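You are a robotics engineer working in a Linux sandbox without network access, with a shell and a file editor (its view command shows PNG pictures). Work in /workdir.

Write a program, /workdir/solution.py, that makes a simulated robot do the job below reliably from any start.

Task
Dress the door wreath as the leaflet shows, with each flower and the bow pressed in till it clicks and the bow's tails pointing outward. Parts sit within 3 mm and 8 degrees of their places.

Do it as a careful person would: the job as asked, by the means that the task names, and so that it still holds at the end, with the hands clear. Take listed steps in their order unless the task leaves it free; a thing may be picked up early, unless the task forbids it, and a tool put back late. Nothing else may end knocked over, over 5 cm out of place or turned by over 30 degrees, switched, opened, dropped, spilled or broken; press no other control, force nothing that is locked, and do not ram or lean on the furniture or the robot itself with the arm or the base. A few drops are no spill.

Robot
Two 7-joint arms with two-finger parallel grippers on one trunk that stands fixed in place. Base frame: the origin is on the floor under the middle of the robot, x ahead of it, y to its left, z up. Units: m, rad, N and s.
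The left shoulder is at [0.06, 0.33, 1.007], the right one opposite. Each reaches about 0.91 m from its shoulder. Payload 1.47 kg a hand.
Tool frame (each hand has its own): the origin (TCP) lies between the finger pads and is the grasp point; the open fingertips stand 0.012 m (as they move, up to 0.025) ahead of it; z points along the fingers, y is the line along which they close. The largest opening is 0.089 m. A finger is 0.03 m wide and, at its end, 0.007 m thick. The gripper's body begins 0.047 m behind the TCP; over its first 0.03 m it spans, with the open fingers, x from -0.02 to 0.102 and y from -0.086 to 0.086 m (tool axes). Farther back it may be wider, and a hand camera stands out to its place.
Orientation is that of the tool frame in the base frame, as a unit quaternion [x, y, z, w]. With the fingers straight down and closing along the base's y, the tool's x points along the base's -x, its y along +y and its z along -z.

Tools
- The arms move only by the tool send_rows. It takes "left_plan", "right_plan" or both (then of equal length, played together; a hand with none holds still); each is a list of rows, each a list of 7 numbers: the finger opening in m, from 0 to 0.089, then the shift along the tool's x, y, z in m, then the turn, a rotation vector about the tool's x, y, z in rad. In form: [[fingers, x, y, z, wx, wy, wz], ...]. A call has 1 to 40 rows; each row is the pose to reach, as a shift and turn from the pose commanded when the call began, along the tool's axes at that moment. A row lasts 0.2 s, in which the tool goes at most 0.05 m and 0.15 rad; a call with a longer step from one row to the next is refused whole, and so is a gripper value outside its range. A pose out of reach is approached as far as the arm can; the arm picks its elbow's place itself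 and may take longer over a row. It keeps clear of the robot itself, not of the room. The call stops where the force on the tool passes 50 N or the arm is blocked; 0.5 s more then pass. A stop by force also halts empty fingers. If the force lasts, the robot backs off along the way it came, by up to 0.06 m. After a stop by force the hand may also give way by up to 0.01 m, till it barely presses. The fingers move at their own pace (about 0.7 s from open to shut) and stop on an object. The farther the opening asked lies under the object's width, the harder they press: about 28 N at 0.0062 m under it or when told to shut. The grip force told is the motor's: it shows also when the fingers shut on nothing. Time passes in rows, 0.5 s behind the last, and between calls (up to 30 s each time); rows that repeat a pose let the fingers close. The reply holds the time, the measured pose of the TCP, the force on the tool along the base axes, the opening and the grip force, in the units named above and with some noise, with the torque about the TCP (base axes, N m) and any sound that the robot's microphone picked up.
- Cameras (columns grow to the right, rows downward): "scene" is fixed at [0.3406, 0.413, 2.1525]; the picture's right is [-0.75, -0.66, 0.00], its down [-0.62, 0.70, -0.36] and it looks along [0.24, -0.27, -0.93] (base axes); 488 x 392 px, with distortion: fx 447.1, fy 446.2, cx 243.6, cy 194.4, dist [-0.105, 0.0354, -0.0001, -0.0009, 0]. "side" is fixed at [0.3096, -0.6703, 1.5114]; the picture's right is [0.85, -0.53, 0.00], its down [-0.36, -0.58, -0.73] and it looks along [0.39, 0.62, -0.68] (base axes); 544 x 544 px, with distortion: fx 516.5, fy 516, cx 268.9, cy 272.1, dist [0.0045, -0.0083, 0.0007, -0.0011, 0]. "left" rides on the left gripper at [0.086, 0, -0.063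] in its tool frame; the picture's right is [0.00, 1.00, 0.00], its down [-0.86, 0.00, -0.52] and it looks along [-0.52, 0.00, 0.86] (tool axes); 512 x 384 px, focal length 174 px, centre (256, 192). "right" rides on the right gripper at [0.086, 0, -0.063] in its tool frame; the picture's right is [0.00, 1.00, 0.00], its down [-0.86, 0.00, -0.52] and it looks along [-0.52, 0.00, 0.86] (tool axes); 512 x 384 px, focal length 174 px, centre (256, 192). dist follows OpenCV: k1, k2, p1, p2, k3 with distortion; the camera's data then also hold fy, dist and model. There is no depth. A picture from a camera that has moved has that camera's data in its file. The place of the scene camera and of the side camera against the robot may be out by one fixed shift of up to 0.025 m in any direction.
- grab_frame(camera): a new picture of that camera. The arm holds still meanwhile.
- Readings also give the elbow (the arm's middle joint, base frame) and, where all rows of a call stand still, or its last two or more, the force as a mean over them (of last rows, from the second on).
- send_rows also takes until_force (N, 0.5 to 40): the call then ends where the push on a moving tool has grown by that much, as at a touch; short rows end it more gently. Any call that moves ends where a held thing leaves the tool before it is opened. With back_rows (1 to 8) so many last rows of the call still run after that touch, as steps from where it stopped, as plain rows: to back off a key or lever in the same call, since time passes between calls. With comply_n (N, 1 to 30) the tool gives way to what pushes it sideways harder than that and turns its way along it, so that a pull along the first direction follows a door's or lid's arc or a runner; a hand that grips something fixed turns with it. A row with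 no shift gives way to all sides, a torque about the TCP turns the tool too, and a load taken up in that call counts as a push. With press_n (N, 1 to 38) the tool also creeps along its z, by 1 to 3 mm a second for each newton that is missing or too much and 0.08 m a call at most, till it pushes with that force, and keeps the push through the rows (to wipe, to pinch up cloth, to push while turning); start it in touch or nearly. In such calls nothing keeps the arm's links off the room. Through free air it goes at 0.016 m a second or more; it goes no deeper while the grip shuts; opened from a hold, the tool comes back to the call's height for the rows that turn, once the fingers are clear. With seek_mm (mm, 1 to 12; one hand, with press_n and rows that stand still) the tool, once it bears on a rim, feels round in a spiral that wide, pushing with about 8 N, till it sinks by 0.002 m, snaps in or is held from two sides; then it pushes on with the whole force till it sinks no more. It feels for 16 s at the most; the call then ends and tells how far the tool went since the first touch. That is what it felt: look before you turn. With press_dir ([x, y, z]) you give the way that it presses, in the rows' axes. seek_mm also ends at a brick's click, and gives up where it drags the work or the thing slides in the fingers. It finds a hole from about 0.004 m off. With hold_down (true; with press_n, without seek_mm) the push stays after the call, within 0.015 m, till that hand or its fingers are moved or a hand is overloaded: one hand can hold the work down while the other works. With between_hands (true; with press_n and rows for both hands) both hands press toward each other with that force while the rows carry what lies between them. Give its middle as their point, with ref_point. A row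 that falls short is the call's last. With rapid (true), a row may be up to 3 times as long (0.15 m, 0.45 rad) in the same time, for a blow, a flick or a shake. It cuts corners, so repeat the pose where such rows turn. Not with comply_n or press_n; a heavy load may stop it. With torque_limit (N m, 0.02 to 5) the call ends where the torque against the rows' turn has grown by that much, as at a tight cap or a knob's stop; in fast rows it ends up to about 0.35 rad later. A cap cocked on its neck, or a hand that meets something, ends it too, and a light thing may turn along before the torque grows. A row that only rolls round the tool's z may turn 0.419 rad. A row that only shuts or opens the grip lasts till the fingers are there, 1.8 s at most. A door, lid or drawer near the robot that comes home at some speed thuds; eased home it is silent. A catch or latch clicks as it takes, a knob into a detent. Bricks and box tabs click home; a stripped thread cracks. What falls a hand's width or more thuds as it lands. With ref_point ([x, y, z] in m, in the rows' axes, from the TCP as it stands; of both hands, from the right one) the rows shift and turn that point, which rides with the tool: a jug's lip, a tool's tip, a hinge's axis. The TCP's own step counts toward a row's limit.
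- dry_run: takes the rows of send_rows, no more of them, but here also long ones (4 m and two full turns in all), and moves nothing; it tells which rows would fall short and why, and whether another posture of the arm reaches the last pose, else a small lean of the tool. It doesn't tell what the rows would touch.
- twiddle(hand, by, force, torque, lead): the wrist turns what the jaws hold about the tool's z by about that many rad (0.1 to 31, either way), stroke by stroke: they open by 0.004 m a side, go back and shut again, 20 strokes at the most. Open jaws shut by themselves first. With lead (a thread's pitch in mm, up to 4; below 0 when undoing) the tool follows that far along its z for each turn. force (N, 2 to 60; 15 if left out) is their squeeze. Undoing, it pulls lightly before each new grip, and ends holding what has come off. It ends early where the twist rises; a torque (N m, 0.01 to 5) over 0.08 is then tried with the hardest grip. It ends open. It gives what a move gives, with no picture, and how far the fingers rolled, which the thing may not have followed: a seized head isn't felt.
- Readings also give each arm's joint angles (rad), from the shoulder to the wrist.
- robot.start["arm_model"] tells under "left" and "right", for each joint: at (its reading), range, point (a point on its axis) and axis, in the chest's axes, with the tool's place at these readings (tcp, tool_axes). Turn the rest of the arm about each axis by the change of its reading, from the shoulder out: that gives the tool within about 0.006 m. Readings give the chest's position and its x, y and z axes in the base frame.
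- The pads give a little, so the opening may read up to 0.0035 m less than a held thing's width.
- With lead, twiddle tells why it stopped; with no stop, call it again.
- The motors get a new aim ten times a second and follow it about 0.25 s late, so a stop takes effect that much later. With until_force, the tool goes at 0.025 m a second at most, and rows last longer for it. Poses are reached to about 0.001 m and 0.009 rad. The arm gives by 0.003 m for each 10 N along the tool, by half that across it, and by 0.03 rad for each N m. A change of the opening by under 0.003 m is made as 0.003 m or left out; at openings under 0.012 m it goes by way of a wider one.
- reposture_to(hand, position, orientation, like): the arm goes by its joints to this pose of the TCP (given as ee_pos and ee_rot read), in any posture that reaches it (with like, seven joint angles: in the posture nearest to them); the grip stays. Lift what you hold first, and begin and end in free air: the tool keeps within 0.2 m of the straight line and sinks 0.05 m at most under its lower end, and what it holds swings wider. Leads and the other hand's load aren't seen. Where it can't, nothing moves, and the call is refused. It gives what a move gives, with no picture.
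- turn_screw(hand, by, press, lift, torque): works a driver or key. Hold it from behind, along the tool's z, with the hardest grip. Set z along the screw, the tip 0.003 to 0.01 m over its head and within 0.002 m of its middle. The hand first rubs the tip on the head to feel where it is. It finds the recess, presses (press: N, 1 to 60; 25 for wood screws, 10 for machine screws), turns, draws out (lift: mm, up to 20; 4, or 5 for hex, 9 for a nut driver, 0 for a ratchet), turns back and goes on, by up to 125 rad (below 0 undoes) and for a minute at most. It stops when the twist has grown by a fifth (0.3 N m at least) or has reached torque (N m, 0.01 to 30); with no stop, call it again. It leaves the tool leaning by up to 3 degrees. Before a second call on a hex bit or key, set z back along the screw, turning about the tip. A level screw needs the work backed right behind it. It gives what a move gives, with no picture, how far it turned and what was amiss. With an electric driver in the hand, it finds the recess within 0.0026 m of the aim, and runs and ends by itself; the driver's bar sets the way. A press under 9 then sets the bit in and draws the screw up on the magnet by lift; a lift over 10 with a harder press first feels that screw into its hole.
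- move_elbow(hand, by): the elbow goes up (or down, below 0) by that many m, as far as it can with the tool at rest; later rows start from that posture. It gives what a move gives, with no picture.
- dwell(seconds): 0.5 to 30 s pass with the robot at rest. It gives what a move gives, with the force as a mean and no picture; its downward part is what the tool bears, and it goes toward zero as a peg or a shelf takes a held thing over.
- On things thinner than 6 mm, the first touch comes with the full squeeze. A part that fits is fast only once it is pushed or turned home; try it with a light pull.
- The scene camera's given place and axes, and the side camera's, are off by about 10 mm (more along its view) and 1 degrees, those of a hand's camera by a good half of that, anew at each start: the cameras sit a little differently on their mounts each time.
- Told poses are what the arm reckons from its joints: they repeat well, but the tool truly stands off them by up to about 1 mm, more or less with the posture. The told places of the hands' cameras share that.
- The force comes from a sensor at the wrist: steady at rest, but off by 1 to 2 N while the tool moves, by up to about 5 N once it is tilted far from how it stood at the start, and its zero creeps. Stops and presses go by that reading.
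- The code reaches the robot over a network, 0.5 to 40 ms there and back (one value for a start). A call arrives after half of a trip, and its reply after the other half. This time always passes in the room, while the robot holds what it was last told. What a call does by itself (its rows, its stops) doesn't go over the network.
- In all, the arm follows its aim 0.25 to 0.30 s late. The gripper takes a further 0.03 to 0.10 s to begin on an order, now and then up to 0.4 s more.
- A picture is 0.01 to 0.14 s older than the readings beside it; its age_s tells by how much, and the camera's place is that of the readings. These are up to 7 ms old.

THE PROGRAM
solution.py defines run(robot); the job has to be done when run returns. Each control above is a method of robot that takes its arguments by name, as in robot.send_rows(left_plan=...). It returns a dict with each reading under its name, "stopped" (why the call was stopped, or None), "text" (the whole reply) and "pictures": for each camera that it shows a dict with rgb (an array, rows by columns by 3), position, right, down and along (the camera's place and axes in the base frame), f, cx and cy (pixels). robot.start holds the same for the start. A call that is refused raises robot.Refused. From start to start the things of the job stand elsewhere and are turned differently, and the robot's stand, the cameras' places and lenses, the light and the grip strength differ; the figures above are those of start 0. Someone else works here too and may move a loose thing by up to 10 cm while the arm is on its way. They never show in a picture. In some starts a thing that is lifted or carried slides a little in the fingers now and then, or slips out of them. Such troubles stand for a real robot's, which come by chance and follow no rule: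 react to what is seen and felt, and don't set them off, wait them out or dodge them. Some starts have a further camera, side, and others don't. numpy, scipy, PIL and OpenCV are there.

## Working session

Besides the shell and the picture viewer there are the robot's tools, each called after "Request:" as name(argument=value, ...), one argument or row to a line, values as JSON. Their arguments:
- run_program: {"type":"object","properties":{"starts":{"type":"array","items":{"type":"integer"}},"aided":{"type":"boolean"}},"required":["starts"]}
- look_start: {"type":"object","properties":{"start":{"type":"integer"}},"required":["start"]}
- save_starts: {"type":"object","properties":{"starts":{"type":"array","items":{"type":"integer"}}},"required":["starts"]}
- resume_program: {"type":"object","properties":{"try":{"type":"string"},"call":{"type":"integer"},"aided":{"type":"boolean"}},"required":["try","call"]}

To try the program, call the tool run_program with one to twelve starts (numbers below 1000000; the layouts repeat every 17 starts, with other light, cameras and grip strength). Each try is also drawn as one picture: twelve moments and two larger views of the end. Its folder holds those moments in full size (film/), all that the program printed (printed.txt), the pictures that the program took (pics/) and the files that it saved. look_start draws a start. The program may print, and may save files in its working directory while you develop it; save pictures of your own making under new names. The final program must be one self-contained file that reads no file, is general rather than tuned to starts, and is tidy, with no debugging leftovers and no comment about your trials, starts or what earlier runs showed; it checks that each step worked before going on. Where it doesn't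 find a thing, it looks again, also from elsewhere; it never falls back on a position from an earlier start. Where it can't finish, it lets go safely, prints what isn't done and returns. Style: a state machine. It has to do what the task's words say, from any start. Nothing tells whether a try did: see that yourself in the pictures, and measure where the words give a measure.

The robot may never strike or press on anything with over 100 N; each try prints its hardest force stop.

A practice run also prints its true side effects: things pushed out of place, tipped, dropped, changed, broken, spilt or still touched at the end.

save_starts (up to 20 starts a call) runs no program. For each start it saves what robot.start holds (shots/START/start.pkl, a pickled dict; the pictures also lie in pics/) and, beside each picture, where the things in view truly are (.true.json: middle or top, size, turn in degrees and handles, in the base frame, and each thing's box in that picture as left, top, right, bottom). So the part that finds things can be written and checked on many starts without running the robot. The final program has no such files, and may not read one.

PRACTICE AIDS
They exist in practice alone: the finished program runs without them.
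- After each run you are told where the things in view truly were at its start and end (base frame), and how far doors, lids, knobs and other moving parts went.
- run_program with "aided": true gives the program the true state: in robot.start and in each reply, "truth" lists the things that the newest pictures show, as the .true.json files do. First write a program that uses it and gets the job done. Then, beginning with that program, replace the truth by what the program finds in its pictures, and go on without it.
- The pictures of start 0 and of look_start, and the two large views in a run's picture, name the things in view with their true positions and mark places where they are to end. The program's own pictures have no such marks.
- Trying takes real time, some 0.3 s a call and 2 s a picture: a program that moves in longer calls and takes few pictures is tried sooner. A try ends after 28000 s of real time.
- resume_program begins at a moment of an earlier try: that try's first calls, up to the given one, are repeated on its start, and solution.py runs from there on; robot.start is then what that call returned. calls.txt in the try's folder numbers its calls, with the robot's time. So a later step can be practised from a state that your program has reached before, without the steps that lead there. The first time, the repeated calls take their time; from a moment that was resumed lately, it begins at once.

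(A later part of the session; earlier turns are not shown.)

```bash
cd /workdir && ls && wc -l sol/*.py && cat mk.sh
```

```text
dev
mk.sh
pics
runs
shots
sol
sol_ctx3
sol_ctx5
sol_ctx6
sol_ctx7
solution.py
start0
summ.py
v
   24 sol/00_head.py
   72 sol/10_geometry.py
  241 sol/20_arm.py
  112 sol/30_view.py
  126 sol/40_wreath.py
  101 sol/50_parts.py
  234 sol/60_fit.py
  241 sol/70_plan.py
  551 sol/80_job.py
 1702 total
#!/bin/sh
# usage: mk.sh [extra python]  -> solution.py with dev logging
cat sol/*.py dev/tail_log.py > solution.py; echo "$1" >> solution.py; python -m pyflakes solution.py 2>/dev/null; python -c "import solution"
```

```bash
cd /workdir && cat sol/80_job.py
```

```text
# ---------------------------------------------------------------------------- the job

# Places to look over the table from, as (x, y on the arm's side, z, twist and pitch in degrees).
SURVEYS = [
    [(0.50, 0.52, 1.0, 0, 40), (0.50, 0.28, 1.0, 0, 40), (0.50, 0.04, 1.0, 0, 40)],
    [(0.66, 0.60, 0.96, 0, 32), (0.68, 0.40, 0.96, 0, 32), (0.68, 0.20, 0.96, 0, 32), (0.52, 0.08, 0.96, 0, 25)],
    [(0.50, 0.58, 0.94, 30, 20), (0.50, 0.40, 0.94, 0, 15), (0.50, 0.22, 0.94, 0, 15), (0.66, 0.06, 0.94, -40, 30)],
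]
# Calibration pictures are taken in unlike postures of the arm, so that each joint's error shows.
# With each posture go places: twist and pitch in degrees, distance, and how far short they aim.
CALIBRATION = [
    ((-2.0, -0.6, 2.3, 1.8, 0.7, 0.7, -0.4), [(65, 30, 0.2, 0.03), (-40, 0, 0.2, 0.05), (0, 42, 0.2, 0.03)]),
    ((2.6, -0.7, -2.0, 1.8, -0.9, 0.9, 0.5), [(40, 0, 0.2, 0.05), (-65, 30, 0.2, 0.03), (0, 25, 0.17, 0.06)]),
    ((-0.2, 0.6, 0.8, 1.8, -0.7, 0.8, 0.4), [(65, 30, 0.2, 0.03), (40, 0, 0.2, 0.05), (-65, 30, 0.2, 0.03)]),
]
SIGHTS = rad([70, 82, 60, 70])      # the bearings along which a held part is looked at, try by try
MOST_STATES = 70            # to go through for one part
GOOD_MATCH = 0.45           # the least overlap of a drawn part with its picture
NEARBY = 0.14               # how far round its last place a part is looked for
# Where to try a part round the measured place of its socket.
TAPS = np.r_[0.0014 * heading(rad([180, 120, 240, 0, 60, 300])), 0.0028 * heading(rad(range(0, 360, 30)))]


class State(Enum):
    PREPARE = auto()        # find the wreath and calibrate both hand cameras on it
    NEXT = auto()           # take the leaflet's next line
    SEARCH = auto()         # find a part of that kind
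    INSPECT = auto()        # see from close by how it lies
    PICK = auto()
    MEASURE = auto()        # see with the other hand how it sits in the fingers
    STAGE = auto()          # lay it down in the wreath's middle, to take it in a better way
    INSERT = auto()
    CHECK = auto()          # see that it stands in its socket
    ALIGN = auto()          # turn the bow's tails outward
    PRESS = auto()
    TICK = auto()           # tick the line off
    REVIEW = auto()         # look over the finished wreath
    RECOVER = auto()
    FINISH = auto()
    END = auto()


@dataclass
class Step:
    """A line of the leaflet, and how far the work on it has come."""
    kind: Kind
    socket: int
    spot: np.ndarray = None         # the rough place of its head
    part: np.ndarray = None         # its pose where it rests
    views: list = None              # the pictures that show it there
    held: np.ndarray = None         # its pose in the tool frame
    portrait: View = None           # the holder's picture of it when that pose was measured
    failed: list = field(default_factory=list)      # grasps that did not work
    states: int = 0
    troubles: int = 0
    searches: int = 0
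    doubts: int = 0                 # close looks in a row that did not show it
    stagings: int = 0
    measurings: int = 0             # since it was picked
    taps: int = 0
    alignings: int = 0
    pressings: int = 0
    clicks: int = None              # how many had been heard before it went in


class Job:
    def __init__(self, robot):
        self.link = Link(robot)
        self.arms = [Arm(self.link, "left"), Arm(self.link, "right")]
        self.wreaths = {}
        self.placed, self.shortfalls = [], []
        self.step = Step(*LEAFLET[0])
        self.overviews, self.visited = [], []

    def run(self):
        state = State.PREPARE
        while state is not State.END:
            self.step.states += 1
            if self.step.states > MOST_STATES:
                state = State.FINISH
            try:
                state = getattr(self, state.name.lower())()
            except Trouble as trouble:
                print(f"{self.step.kind.name}, {state.name.lower()}: {trouble}")
                self.step.troubles += 1
                state = State.RECOVER

    # ------------------------------------------------------------------------ helpers

    @property
    def wreath(self):
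        return self.wreaths[self.arm]

    def other(self, arm):
        return self.arms[1 - self.arms.index(arm)]

    def take(self, arm):
        """Work with this arm, with the other one out of its way."""
        self.other(arm).park()
        self.arm = arm

    def taker(self, spot):
        """The arm that is best placed to take a part from this spot to the step's socket."""
        top = self.wreath.top(self.step.socket)
        return min(self.arms, key=lambda arm: apart(spot, arm.shoulder) + 0.3 * apart(top, arm.shoulder))

    def survey(self, arm, places):
        self.take(arm)
        views = []
        for x, y, z, twist, pitch in places:
            place = pose([x, y * arm.sign, z], attitude(rad(twist) * arm.sign, rad(pitch)))
            arm.travel(arm.within_reach(place), within=0.02)
            views.append(arm.look())
        return views

    def spots(self, views):
        """Loose parts of the wanted kind in these pictures, each with how clear it is."""
        kind, wreath = self.step.kind, self.wreath
        taken = [(wreath.top(socket), other.radius + 0.008) for other, socket in self.placed
                 if other is not COLLAR or kind is COLLAR]
        brass = [(wreath.top(socket), 0.015) for socket in range(SOCKETS)]      # is a little like a daisy's core

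        def loose(spot, clear):
            barred = taken + brass if kind is DAISY and clear < 0.4 else taken
            on_table = abs(spot[1] - wreath.centre[1]) < TABLE_HALF_LENGTH
            return on_table and all(apart(spot, top) > reach for top, reach in barred)

        return [found for view in views for found in spot_parts(view, kind, wreath.table) if loose(*found)]

    def close_up(self, target, back, side):
        arm, azimuth = self.arm, self.arm.azimuth(target)
        pitch = rad(np.interp(apart(target, arm.shoulder), [0.7, 0.85], [20, 42]))
        aim = target - back * heading(azimuth) + side * heading(azimuth + np.pi / 2)
        arm.travel(arm.viewpoint(aim, 0.15, attitude(azimuth, pitch), self.wreath.table + 0.11), within=0.01)
        return arm.look()

    def round_socket(self):
        return Relief(self.wreath.top(self.step.socket), self.wreath, self.placed)

    def placings(self):
        arm, step = self.arm, self.step
        return plan_placings(arm, step.kind, step.held, arm.gap + 0.002, self.wreath, step.socket, self.round_socket())

    def grasps(self, arm, part, relief, failed=()):
        step = self.step
        return best_grasps(arm, step.kind, part, relief, failed, self.wreath, step.socket, self.round_socket())

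    def can_place(self):
        """Whether the held part can go to its socket without being laid down and taken anew."""
        placings = self.placings()
        return bool(placings) and (placings[0].cost < DETOUR or self.step.stagings > 0)

    def clicked(self):
        return self.step.clicks is not None and self.link.clicks > self.step.clicks

    def beside(self):
        return [(kind, self.wreath.seated(kind, socket)) for kind, socket in self.placed]

    def stands_in_socket(self, views):
        """Whether these pictures show the step's part upright in its socket; if so, note its pose."""
        step = self.step
        seated = carry(self.wreath.seated(step.kind, step.socket), step.kind.head)
        fit = fit_resting(views, step.kind, seated, self.beside(), tilting=False)
        head = carry(fit.part, step.kind.head)
        proud = head[2] - seated[2]
        if fit.overlaps().min() < GOOD_MATCH or not -0.005 < proud < 0.55 * step.kind.seat:
            return False
        if apart(fit.part[:3, 3], self.wreath.top(step.socket)) > 0.005:
            return False
        step.part, step.spot = fit.part, head
        return True

    def once_in_socket(self):
        """What is next for a part that stands in its socket."""
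        step = self.step
        if step.kind is BOW and step.alignings < 4:
            if abs(self.tails_error()) > rad(6 if step.pressings or step.alignings > 1 else 3):
                return State.ALIGN
        if step.kind is COLLAR or self.clicked() or step.pressings > 2:
            return State.TICK
        return State.PRESS

    def tails_error(self):
        return wrapped(self.wreath.outward(self.step.socket) - bearing(self.step.part[:3, 0]))

    def sight(self, placing):
        """Find the step's socket with the hand turned as it will be, and follow any move of the wreath."""
        arm, socket = self.arm, self.step.socket
        lifted = moved(placing.tool, 0.045 * UP)
        twist, pitch, _ = attitude_angles(lifted[:3, :3])
        slant = np.clip(pitch, rad(-5), rad(20))
        if self.wreath.top(socket)[0] < self.wreath.centre[0] - 0.05:       # keep the part back from the table's edge
            lifted, slant = pose(lifted[:3, 3], attitude(twist)), rad(20)
        empty = np.setdiff1d(np.arange(SOCKETS), [filled for kind, filled in self.placed if kind is not COLLAR])
        for aside, play in ((0, 0), (rad(-12), 0.003), (rad(12), 0.006)):
            line = lifted[:3, :3] @ turn([0, -slant - aside, 0]) @ UP
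            span = self.wreath.top(socket) - carry(lifted, CAMERA_MOUNT[:3, 3])
            arm.travel(arm.within_reach(moved(lifted, span - line * span[2] / line[2]), 0.004), within=0.01)
            view = arm.look()
            top = sight_socket(view, align_sockets(view, self.wreath, empty, play, 0.2, 0).top(socket), 0.004)
            if top is not None:
                break
        else:
            raise Trouble("its socket is not to be seen")
        spin = wrapped(bearing(top - self.wreath.centre) - self.wreath.outward(socket))
        shift = top - replace(self.wreath, angle=self.wreath.angle + spin).top(socket)
        for wreath in self.wreaths.values():
            wreath.centre, wreath.angle = wreath.centre + shift, wreath.angle + spin

    def rise(self, height=APPROACH):
        self.arm.move(self.arm.within_reach(moved(self.arm.pose, height * UP), 0.0005), step=0.012, within=np.inf)

    def let_go(self):
        self.arm.set_gap(self.arm.gap + 0.002 + RELEASE)
        self.step.held = None
        self.rise()

    def seize(self, grasps):
        """Take the part by the first of these grasps that the arm can do."""
        arm, step = self.arm, self.step
        if not grasps:
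            step.failed, step.spot = [], None
            raise Trouble("there is no room to take it")
        grasp = next((grasp for grasp in grasps[:4] if arm.get_to(grasp.above(), grasp.tool)), None)
        step.failed.append(grasp or grasps[0])
        if grasp is None:
            raise Trouble("the arm cannot get to it")
        arm.set_gap(grasp.opening)
        if Window(arm.look(), step.kind, carry(step.part, step.kind.head)).overlap(step.part) < 0.3:
            raise Trouble("it is no longer where it was seen")
        arm.move(grasp.above(), within=0.001)
        if arm.feel(grasp.tool):
            if arm.miss(grasp.tool) > 0.0035:
                raise Trouble("the fingers met something on the way down")
            arm.move(moved(arm.pose, 0.001 * UP))
        if not arm.grip(grasp.hold):
            arm.set_gap(grasp.opening)
            raise Trouble("the fingers did not get hold of it")
        step.held, step.measurings, step.failed = np.linalg.inv(arm.pose) @ step.part, 0, []

    def lower(self, mouth, depth):
        """Try the held part in its socket from this pose; tell whether it went in, else lift it off."""
        arm = self.arm
        arm.move(moved(mouth, 0.004 * UP), step=0.01, within=0.0005)
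        free = np.array(arm.read("contact_force"))
        for _ in range(4):
            touched = mouth[2, 3] - arm.pose[2, 3] < 0.003 and arm.feel(moved(mouth, -0.0035 * UP), 3.0, 0.0004)
            touched = touched or arm.feel(moved(mouth, -depth * UP), 3.0, 0.0008)
            sunk = mouth[2, 3] - arm.pose[2, 3]
            if not touched:
                return True
            push = (arm.read("contact_force") - free) * [1, 1, 0]
            if sunk < 0 or np.linalg.norm(push) < 0.6:
                break
            mouth = moved(mouth, 0.0006 * unit(push))       # it binds: give way
        if sunk > 0.0055 and not self.has_slid(0.6):
            return True
        arm.move(moved(arm.pose, (sunk + 0.004) * UP), step=0.003)
        return False

    def has_slid(self, least_likeness):
        step = self.step
        return likeness(step.kind, step.held, step.portrait, self.arm.look()) < least_likeness

    def lay_down(self):
        """Lay the held part in the wreath's middle, turned so that it can be taken well."""
        arm, step = self.arm, self.step
        spot = self.wreath.centre - 0.02 * heading(arm.azimuth(self.wreath.centre))
        spot[2] = self.wreath.table + PLATE_HEIGHT
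        relief = Relief(spot, self.wreath, self.placed)

        def whole_cost(setdown):
            cost, _, resting = setdown
            again = self.grasps(self.taker(spot), resting, relief)
            return cost + (again[0].cost if again else 3 * DETOUR)

        setdowns = plan_setdowns(arm, step.kind, step.held, arm.gap, spot, relief)
        for _, tool, resting in sorted(setdowns, key=whole_cost)[:4]:
            if arm.get_to(moved(tool, 0.02 * UP), tool):
                arm.feel(moved(tool, -0.002 * UP), step=0.001)
                self.let_go()
                step.spot = carry(resting, step.kind.head)
                return
        raise Trouble("there is no way to lay it down")

    # ------------------------------------------------------------------------ states

    def prepare(self):
        for arm in self.arms:
            if arm in self.wreaths:
                continue
            views = self.survey(arm, SURVEYS[self.step.troubles % len(SURVEYS)])
            rough = next(filter(None, map(find_wreath, reversed(views))), None)
            if rough is None:
                raise Trouble("the wreath is not to be seen")
            azimuth, shots = arm.azimuth(rough.centre), []
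            high = arm.viewpoint(rough.centre, 0.24, attitude(azimuth, rad(20)), NOMINAL_TABLE + 0.17)
            for posture, places in CALIBRATION:
                arm.travel(high, within=0.02)
                arm.reposture(high, np.array(posture))
                shots.append(arm.look())
                for twist, pitch, distance, short in places:
                    aim, rotation = rough.centre - short * heading(azimuth), attitude(azimuth + rad(twist), rad(pitch))
                    arm.travel(arm.viewpoint(aim, distance, rotation, NOMINAL_TABLE + 0.1), within=0.02)
                    shots.append(arm.look())
            wreath = calibrate(arm, shots, rough)
            if wreath is None:
                raise Trouble("the sockets are not clear in the pictures")
            self.wreaths[arm] = wreath
            self.overviews += views
        return State.NEXT

    def next(self):
        left = [line for line in LEAFLET if line not in self.placed]
        if not left:
            return State.REVIEW
        self.step = Step(*left[0])
        return State.SEARCH

    def search(self):
        step = self.step
        side = np.sign(np.sin(self.wreath.outward(step.socket) + 0.1))

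        def far_side(spot):
            return (spot[1] - self.wreath.centre[1]) * side < -0.1

        while True:
            spots = [(spot, clear - far_side(spot)) for spot, clear in self.spots(self.overviews)
                     if all(kind is not step.kind or apart(spot, place) > 0.03 for kind, place in self.visited)]
            if spots:
                step.spot, _ = max(spots, key=lambda entry: entry[1])
                if not far_side(step.spot) or step.searches:
                    self.visited.append((step.kind, step.spot))
                    return State.INSPECT
            if step.searches > 2 * len(SURVEYS):
                return State.FINISH
            places = SURVEYS[step.searches % len(SURVEYS)]
            step.searches += 1
            self.overviews, self.visited = [], []
            for arm in sorted(self.arms, key=lambda arm: arm.sign * side):
                self.overviews += self.survey(arm, places)

    def inspect(self):
        step = self.step
        self.take(self.taker(step.spot))
        self.arm.set_gap(OPEN)
        views = [self.close_up(step.spot, 0.07, 0)]
        near = [(spot, clear) for spot, clear in self.spots(views) if apart(spot, step.spot) < NEARBY]
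        if near:
            step.spot, _ = max(near, key=lambda entry: entry[1] - 5 * apart(entry[0], step.spot))
        views += [self.close_up(step.spot, 0, side) for side in (0.07, -0.07)]
        if apart(step.spot, self.wreath.top(step.socket)) < 0.02 and self.stands_in_socket(views):
            return self.once_in_socket()
        fit = fit_resting(views, step.kind, step.spot, self.beside())
        if fit.overlaps().min() < GOOD_MATCH and step.kind in (RED, PINK):      # it may lie on a like-coloured flower
            unlike = [(kind, part) for kind, part in self.beside() if kind in (step.kind, COLLAR)]
            fit = max(fit, fit_resting(views, step.kind, step.spot, unlike), key=lambda fit: fit.overlaps().min())
        lowest = carry(fit.part, step.kind.points)[:, 2].min() - self.wreath.table
        if fit.overlaps().min() < GOOD_MATCH + 0.07 * (step.kind is DAISY) or not -0.008 < lowest < 0.06:
            step.doubts += 1
            near = [spot for spot, _ in self.spots(views[-1:]) if 0.015 < apart(spot, step.spot) < NEARBY]
            step.spot = min(near, key=lambda spot: apart(spot, step.spot)) if near and step.doubts % 3 else None
            raise Trouble("the close pictures do not show it")
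        step.part, step.spot, step.views, step.doubts = fit.part, carry(fit.part, step.kind.head), views, 0
        self.visited.append((step.kind, step.spot))
        return State.PICK

    def pick(self):
        step = self.step
        for others in (KINDS, ()):          # if need be, the fingers edge a loose neighbour aside
            relief = Relief(step.spot, self.wreath, self.placed)
            relief.add_seen(step.views, step.kind, step.part, others)
            grasps = self.grasps(self.arm, step.part, relief, step.failed)
            if grasps:
                break
        self.seize(grasps)
        self.rise()
        return State.MEASURE if self.can_place() else State.STAGE

    def measure(self):
        arm, watcher, step = self.arm, self.other(self.arm), self.step
        if step.measurings == len(SIGHTS):
            return State.STAGE
        x, y, _ = self.wreath.centre        # a collar is held clear of the others, a flower well over the table
        short, aside = (0.12, 0.06) if step.kind is COLLAR else (0.04, 0.02)
        station = np.array([x - short, arm.sign * (aside + max(0.03, arm.sign * y)), self.wreath.table + 0.146])
        sight, dip, least_match = SIGHTS[step.measurings] * arm.sign, rad(22), GOOD_MATCH - 0.06 * step.measurings
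        step.measurings += 1
        eye = station - 0.15 * (np.cos(dip) * heading(sight) - np.sin(dip) * UP)
        rotation = attitude(sight, rad(61))
        raised = dip * (step.kind is not COLLAR)
        shots = []
        for turned in (attitude(sight, np.clip(stem_pitch(step.held) - raised, -rad(20), rad(20))),
                       attitude(sight - arm.sign * np.pi / 2, rad(15), -arm.sign * raised)):
            arm.travel(pose(station - turned @ carry(step.held, step.kind.head), turned))
            if not shots:
                watcher.set_gap(0)
                watcher.travel(pose(eye - rotation @ CAMERA_MOUNT[:3, 3], rotation), within=0.01)
                step.portrait = arm.look()
                shots.append((step.portrait, step.portrait.tool))
            shots.append((watcher.look(), moved(arm.pose, self.wreaths[watcher].centre - self.wreath.centre)))
        held, overlaps = fit_held(step.kind, step.held, arm.gap, shots, self.beside())
        watcher.park()
        if np.median(overlaps) > least_match:
            step.held = held
        if overlaps[1:].min() < least_match:
            raise Trouble("it is not clear how it sits in the fingers")
        return State.INSERT if self.can_place() else State.STAGE

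    def stage(self):
        self.step.stagings += 1
        self.lay_down()
        return State.INSPECT

    def insert(self):
        arm, step = self.arm, self.step
        for placing in self.placings()[:1]:
            self.sight(placing)
        for placing in self.placings()[:4]:
            mouth = placing.tool
            if arm.get_to(moved(mouth, 0.025 * UP), moved(mouth, -placing.depth * UP)):
                break
        else:
            raise Trouble("there is no way to its socket")
        arm.move(moved(mouth, 0.01 * UP), step=0.01)
        before, step.portrait = step.portrait, arm.look()
        if likeness(step.kind, step.held, before, step.portrait) < 0.35 and step.measurings == 1:
            raise Trouble("it has slid in the fingers on the way")
        step.clicks, offset = self.link.clicks, np.zeros(3)
        for _ in range(7):
            if self.lower(moved(mouth, offset), placing.depth):
                self.let_go()
                step.spot = carry(self.wreath.seated(step.kind, step.socket), step.kind.head)
                return State.CHECK
            if self.has_slid(0.75):
                raise Trouble("it has slid in the fingers at the socket")
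            offset = TAPS[step.taps % len(TAPS)]
            step.taps += 1
        raise Trouble("it did not go into its socket")

    def check(self):
        self.arm.set_gap(OPEN)
        if self.stands_in_socket([self.close_up(self.step.spot, 0.02, side) for side in (0.05, -0.05)]):
            return self.once_in_socket()
        if self.clicked():
            return State.TICK
        raise Trouble("it does not stand in its socket")

    def align(self):
        arm, step = self.arm, self.step
        relief, stem = self.round_socket(), pose(step.part[:3, 3])
        step.alignings += 1
        turns = np.array([stem @ pose(rotation=turn(UP * angle)) @ np.linalg.inv(stem)
                          for angle in np.linspace(0, self.tails_error(), 13)])

        def cost(grasp):
            tools = turns @ grasp.tool
            positions, rotations = tools[:, :3, 3], tools[:, :3, :3]
            points = hand_points(grasp.hold.width, grasp.hold.width + RELEASE)
            blocked = relief.clearance(positions, rotations, points).min() < 0.001
            return np.inf if blocked else grasp.cost + reach_cost(arm, positions, rotations, APPROACH).max()

        grasps = [replace(grasp, cost=cost(grasp)) for grasp in plan_grasps(arm, BOW, step.part, relief, step.failed)]
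        self.seize(sorted((grasp for grasp in grasps if np.isfinite(grasp.cost)), key=lambda grasp: grasp.cost))
        arm.move(*(turns @ arm.pose))
        self.let_go()
        return State.CHECK

    def press(self):
        arm, step = self.arm, self.step
        top = carry(self.wreath.seated(step.kind, step.socket), step.kind.height * UP)
        top[:2] = step.part[:2, 3]
        hover = UP * max(0.008, step.part[2, 3] + step.kind.height + 0.006 - top[2])
        twist = self.wreath.angle if step.kind is BOW else arm.azimuth(top)      # between the bow's loops
        for pitch in rad(np.arange(0, 56, 5)):
            rotation = attitude(twist, pitch)
            lowest = rotation @ [-0.011 * (pitch > 0), 0, fingertip(0) - 0.004] - 0.004 * UP
            touch = pose(top - lowest, rotation)
            if arm.slack(touch[:3, 3] - 0.015 * UP, rotation[:, 2]) > 0.008:
                break
        arm.set_gap(0)
        if not arm.get_to(moved(touch, hover), moved(touch, -0.01 * UP)):
            raise Trouble("there is no way to press it")
        if step.clicks is None:
            step.clicks = self.link.clicks
        step.pressings += 1
        for force in (17, 20, 24) if step.kind is BOW else (8, 11, 14):
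            touched = arm.feel(moved(touch, -0.018 * UP), force, 0.001)
            arm.move(moved(touch, 0.006 * UP), step=0.01)
            if self.clicked() or not touched:
                break
        if not self.clicked():
            raise Trouble("it did not click")
        return State.CHECK if step.kind is BOW else State.TICK

    def tick(self):
        step = self.step
        self.placed.append((step.kind, step.socket))
        if step.kind is not COLLAR and not self.clicked():
            self.shortfalls.append(f"the {step.kind.name} on socket {step.socket} has not clicked")
        if step.kind is BOW and abs(self.tails_error()) > rad(8):
            self.shortfalls.append("the bow's tails do not point outward")
        return State.NEXT

    def review(self):
        self.arm.set_gap(OPEN)
        view = self.close_up(self.wreath.centre + 0.08 * UP, 0.02, 0)
        for kind, socket in self.placed:
            if kind is not COLLAR:
                head = carry(self.wreath.seated(kind, socket), kind.head)
                if not any(apart(spot, head) < 0.015 for spot, _ in spot_parts(view, kind, head[2] - 0.026)):
                    self.shortfalls.append(f"the {kind.name} on socket {socket} does not show in the last look")
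        return State.FINISH

    def recover(self):
        if len(self.wreaths) < len(self.arms):
            return State.PREPARE
        step = self.step
        if (step.kind, step.socket) in self.placed:
            return State.FINISH
        if step.held is not None and not self.arm.holds():
            step.spot = carry(self.arm.pose @ step.held, step.kind.head)
            step.spot[2], step.held = self.wreath.table + 0.025, None
        self.other(self.arm).park()
        self.rise()
        if step.held is not None:
            return State.MEASURE if self.can_place() else State.STAGE
        if self.clicked():          # it is fast now, and pulling at it would lift the wreath
            return State.CHECK if step.kind is BOW else State.TICK
        return State.SEARCH if step.spot is None else State.INSPECT

    def finish(self):
        tasks = [self.other(self.arm).park, self.arm.park]
        if self.step.held is not None and self.arm.holds():
            tasks.insert(1, self.lay_down)
        for task in tasks:
            try:
                task()
            except Trouble as trouble:
                print(f"While withdrawing: {trouble}")
        self.shortfalls += [f"socket {socket} lacks its {kind.name}"
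                            for kind, socket in LEAFLET if (kind, socket) not in self.placed]
        print("Not done: " + "; ".join(self.shortfalls) if self.shortfalls else "The wreath is dressed.")
        return State.END


def run(robot):
    Job(robot).run()
```

```bash
cd /workdir && cat dev/taps.py && python dev/taps.py 030 | head -90; cat dev/tail_log.py
```

```text
import sys,re,glob,collections,numpy as np
for p in sys.argv[1:]:
    T=collections.defaultdict(list)
    for f in sorted(glob.glob(f'/workdir/runs/{p}*/printed.txt')):
        taps=None; last=''
        for l in open(f):
            x=l.strip()
            if '==' in x: kind=x.split('== ')[1].split()[-2]; sock=int(x.split()[-1])
            elif x.startswith('socket'): taps=0
            elif x.startswith('like') and last.startswith('feel 3') and taps is not None: taps+=1
            elif re.match(r'\[\d+\] (check|recover)',x) and taps is not None: T[kind,'near' if 4<=sock<=8 else 'far'].append(taps); taps=None
            last=x
    print('#',p,{f'{k[0]} {k[1]}':np.bincount(v).tolist() for k,v in T.items()})
# 030 {'collar far': [24, 0, 0, 0, 0, 0, 0, 1], 'collar near': [20, 3, 0, 0, 0, 1, 0, 2], 'gerbera far': [21, 2, 0, 1], 'gerbera near': [23, 1, 0, 1], 'rose far': [22, 2], 'rose near': [23, 1, 0, 0, 0, 0, 1], 'daisy far': [44, 5], 'bow near': [15]}


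# ---- dev logging
import pickle, time, traceback
np.set_printoptions(precision=4, suppress=True, linewidth=200)
LOG=[]; CUR={'state':'','job':None,'truth':[]}
def _t():
    return f"[{CUR['job'].link.reading['time_s']:.0f}]"
def _ang(T): return np.degrees(attitude_angles(T[:3,:3])).round().astype(int)
def _truth(kind,near):
    T=[t for t in CUR['truth'] or [] if all(w in t['name'] for w in kind.name.split())]
    return min(T,key=lambda t:np.linalg.norm(np.array(t['centre'])-near)) if T else None
def _cmp(kind,part):
    c=carry(part,[0.013*(kind is BOW),0,kind.height/2]); t=_truth(kind,c)
    s=f"at {c.round(3)} tilt {np.degrees(tilt(part)):.0f}"
    if t and np.linalg.norm(c-t['centre'])<0.05:
        s+=f" | err {((c-t['centre'])*1000).round(1)} true tilt {t['tilt']}"
        if kind is BOW: s+=f" yawerr {np.degrees(wrapped(bearing(part[:3,0])-rad(t['yaw']-90))):.1f}"
    return s
def _look(self):
    r=self.link.robot.grab_frame(camera=self.side); pic=r['pictures'][self.side]; CUR['truth']=r.get('truth')
    v=View(pic,self); v.n=len(LOG); v.truth=r.get('truth'); p=dict(pic); p['rgb']=cv2.imencode('.png',pic['rgb'])[1] if KEEP else None
    j=CUR['job']
    LOG.append(dict(tag=CUR['state'],side=self.side,pic=p,tool=self.pose,joints=self.joints,ee=np.array(self.read('ee_pos')),gap=self.gap,truth=r.get('truth'),kind=j.step.kind.name,socket=j.step.socket,time=self.link.reading['time_s']))
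    return v
Arm.look=_look
FITS=[]
_fr=fit_resting
def fit_resting(views,kind,guess,beside,tilting=True):
    f=_fr(views,kind,guess,beside,tilting); CUR['truth']=views[-1].truth; q=f.overlaps().min()
    FITS.append(dict(what='rest',views=[v.n for v in views],kind=kind.name,guess=guess,part=f.part,q=q,state=CUR['state'],beside=[(k.name,p) for k,p in beside],tilting=tilting))
    print(f"   fit #{views[0].n} q{q:.2f}",_cmp(kind,f.part)); return f
_fh=fit_held
def fit_held(kind,expected,gap,shots,beside):
    P,q=_fh(kind,expected,gap,shots,beside); own=shots[0][0]; CUR['truth']=own.truth or shots[1][0].truth
    FITS.append(dict(what='held',own=own.n,others=[(v.n,T) for v,T in shots[1:]],kind=kind.name,expected=expected,part=P,q=q.min(),gap=gap,beside=[(k.name,p) for k,p in beside]))
    print(f"   held #{own.n} q{[round(float(x),2) for x in q]} foot moved {((P-expected)[:3,3]*1000).round(1)} turned {np.degrees(swing(expected[:3,2],P[:3,2])).round()}",_cmp(kind,own.tool@P)); return P,q
_lk=likeness
def likeness(*a):
    r=_lk(*a); print(f"   like {r:.2f}"); return r
_feel=Arm.feel
def _f(self,goal,force=2.0,step=0.004):
    F0=np.array(self.read('contact_force')); r=_feel(self,goal,force,step)
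    print(f"   feel {force} {r} {_ang(goal)} left {((self.pose-goal)[:3,3]*1000).round(1)} dF {(self.read('contact_force')-F0).round(1)}", (self.link.reading['stopped'] or '')[:150] if VERBOSE else ''); return r
Arm.feel=_f
_grip=Arm.grip
def _g(self,hold):
    r=_grip(self,hold); print(f"   grip {r} w{hold.width} asked {self.asked_gap:.4f} gap {self.gap} f {self.grip_force}"); return r
Arm.grip=_g
_rep=Arm.reposture
def _r(self,goal,*a):
    J=np.round(self.read('joint angles'),1); r=_rep(self,goal,*a)
    if not r or np.allclose(a[0],EASY_POSTURES[0]): print('   reposture',self.side,r,goal[:3,3].round(2),_ang(goal),J)
    return r
_unw=Arm.unwind
def _u(self):
    J=self.joints.round(1); _unw(self); print('   unwind',self.side,J,self.joints.round(1))
Arm.unwind=_u
Arm.reposture=_r
_send=Link.send
def _s(self,**o):
    r=_send(self,**o)
    for l in r['text'].split('\n'):
        if 'heard' in l: print('   ',_t(),l[:100])
    if r['stopped'] and 'until_force' not in o: print('   STOP',_t(),r['stopped'][:200])
    return r
Link.send=_s
_sight=Job.sight
def _si(self,placing):
    b=self.wreath.top(self.step.socket); _sight(self,placing); r=self.wreath.top(self.step.socket); print('   socket',r.round(4),'moved',((r-b)*1000).round(1),self.wreath.centre.round(4),round(self.wreath.angle,3))
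Job.sight=_si
def _wrap(name):
    f=getattr(Job,name)
    def g(self):
        CUR['state']=name
        if name=='search': print(_t(),'==',self.step.kind.name,self.step.socket)
        elif name not in ('next','tick'): print(' ',_t(),name,self.arm.side[0])
        if name=='next' and len(self.placed)>=LIMIT: return State.FINISH
        return f(self)
    setattr(Job,name,g)
for _st in State:
    if _st is not State.END: _wrap(_st.name.lower())
KEEP=True; VERBOSE=True; LIMIT=99
def run(robot):
    j=CUR['job']=Job(robot); t0=time.time()
    try: j.run()
    except Exception: traceback.print_exc(); print(traceback.format_exc())
    print('.'+' '*2200)
    print('real',round(time.time()-t0),'pictures',len(LOG))
    pickle.dump(dict(model={a.side:a.model for a in j.arms},jerr={a.side:a.joint_errors for a in j.arms},log=LOG,fits=FITS,cal={a.side:(a.mount,np.zeros(3),j.wreaths[a].centre,j.wreaths[a].angle,j.wreaths[a].radius) for a in j.arms if a in j.wreaths}),open('log.pkl','wb'))
```

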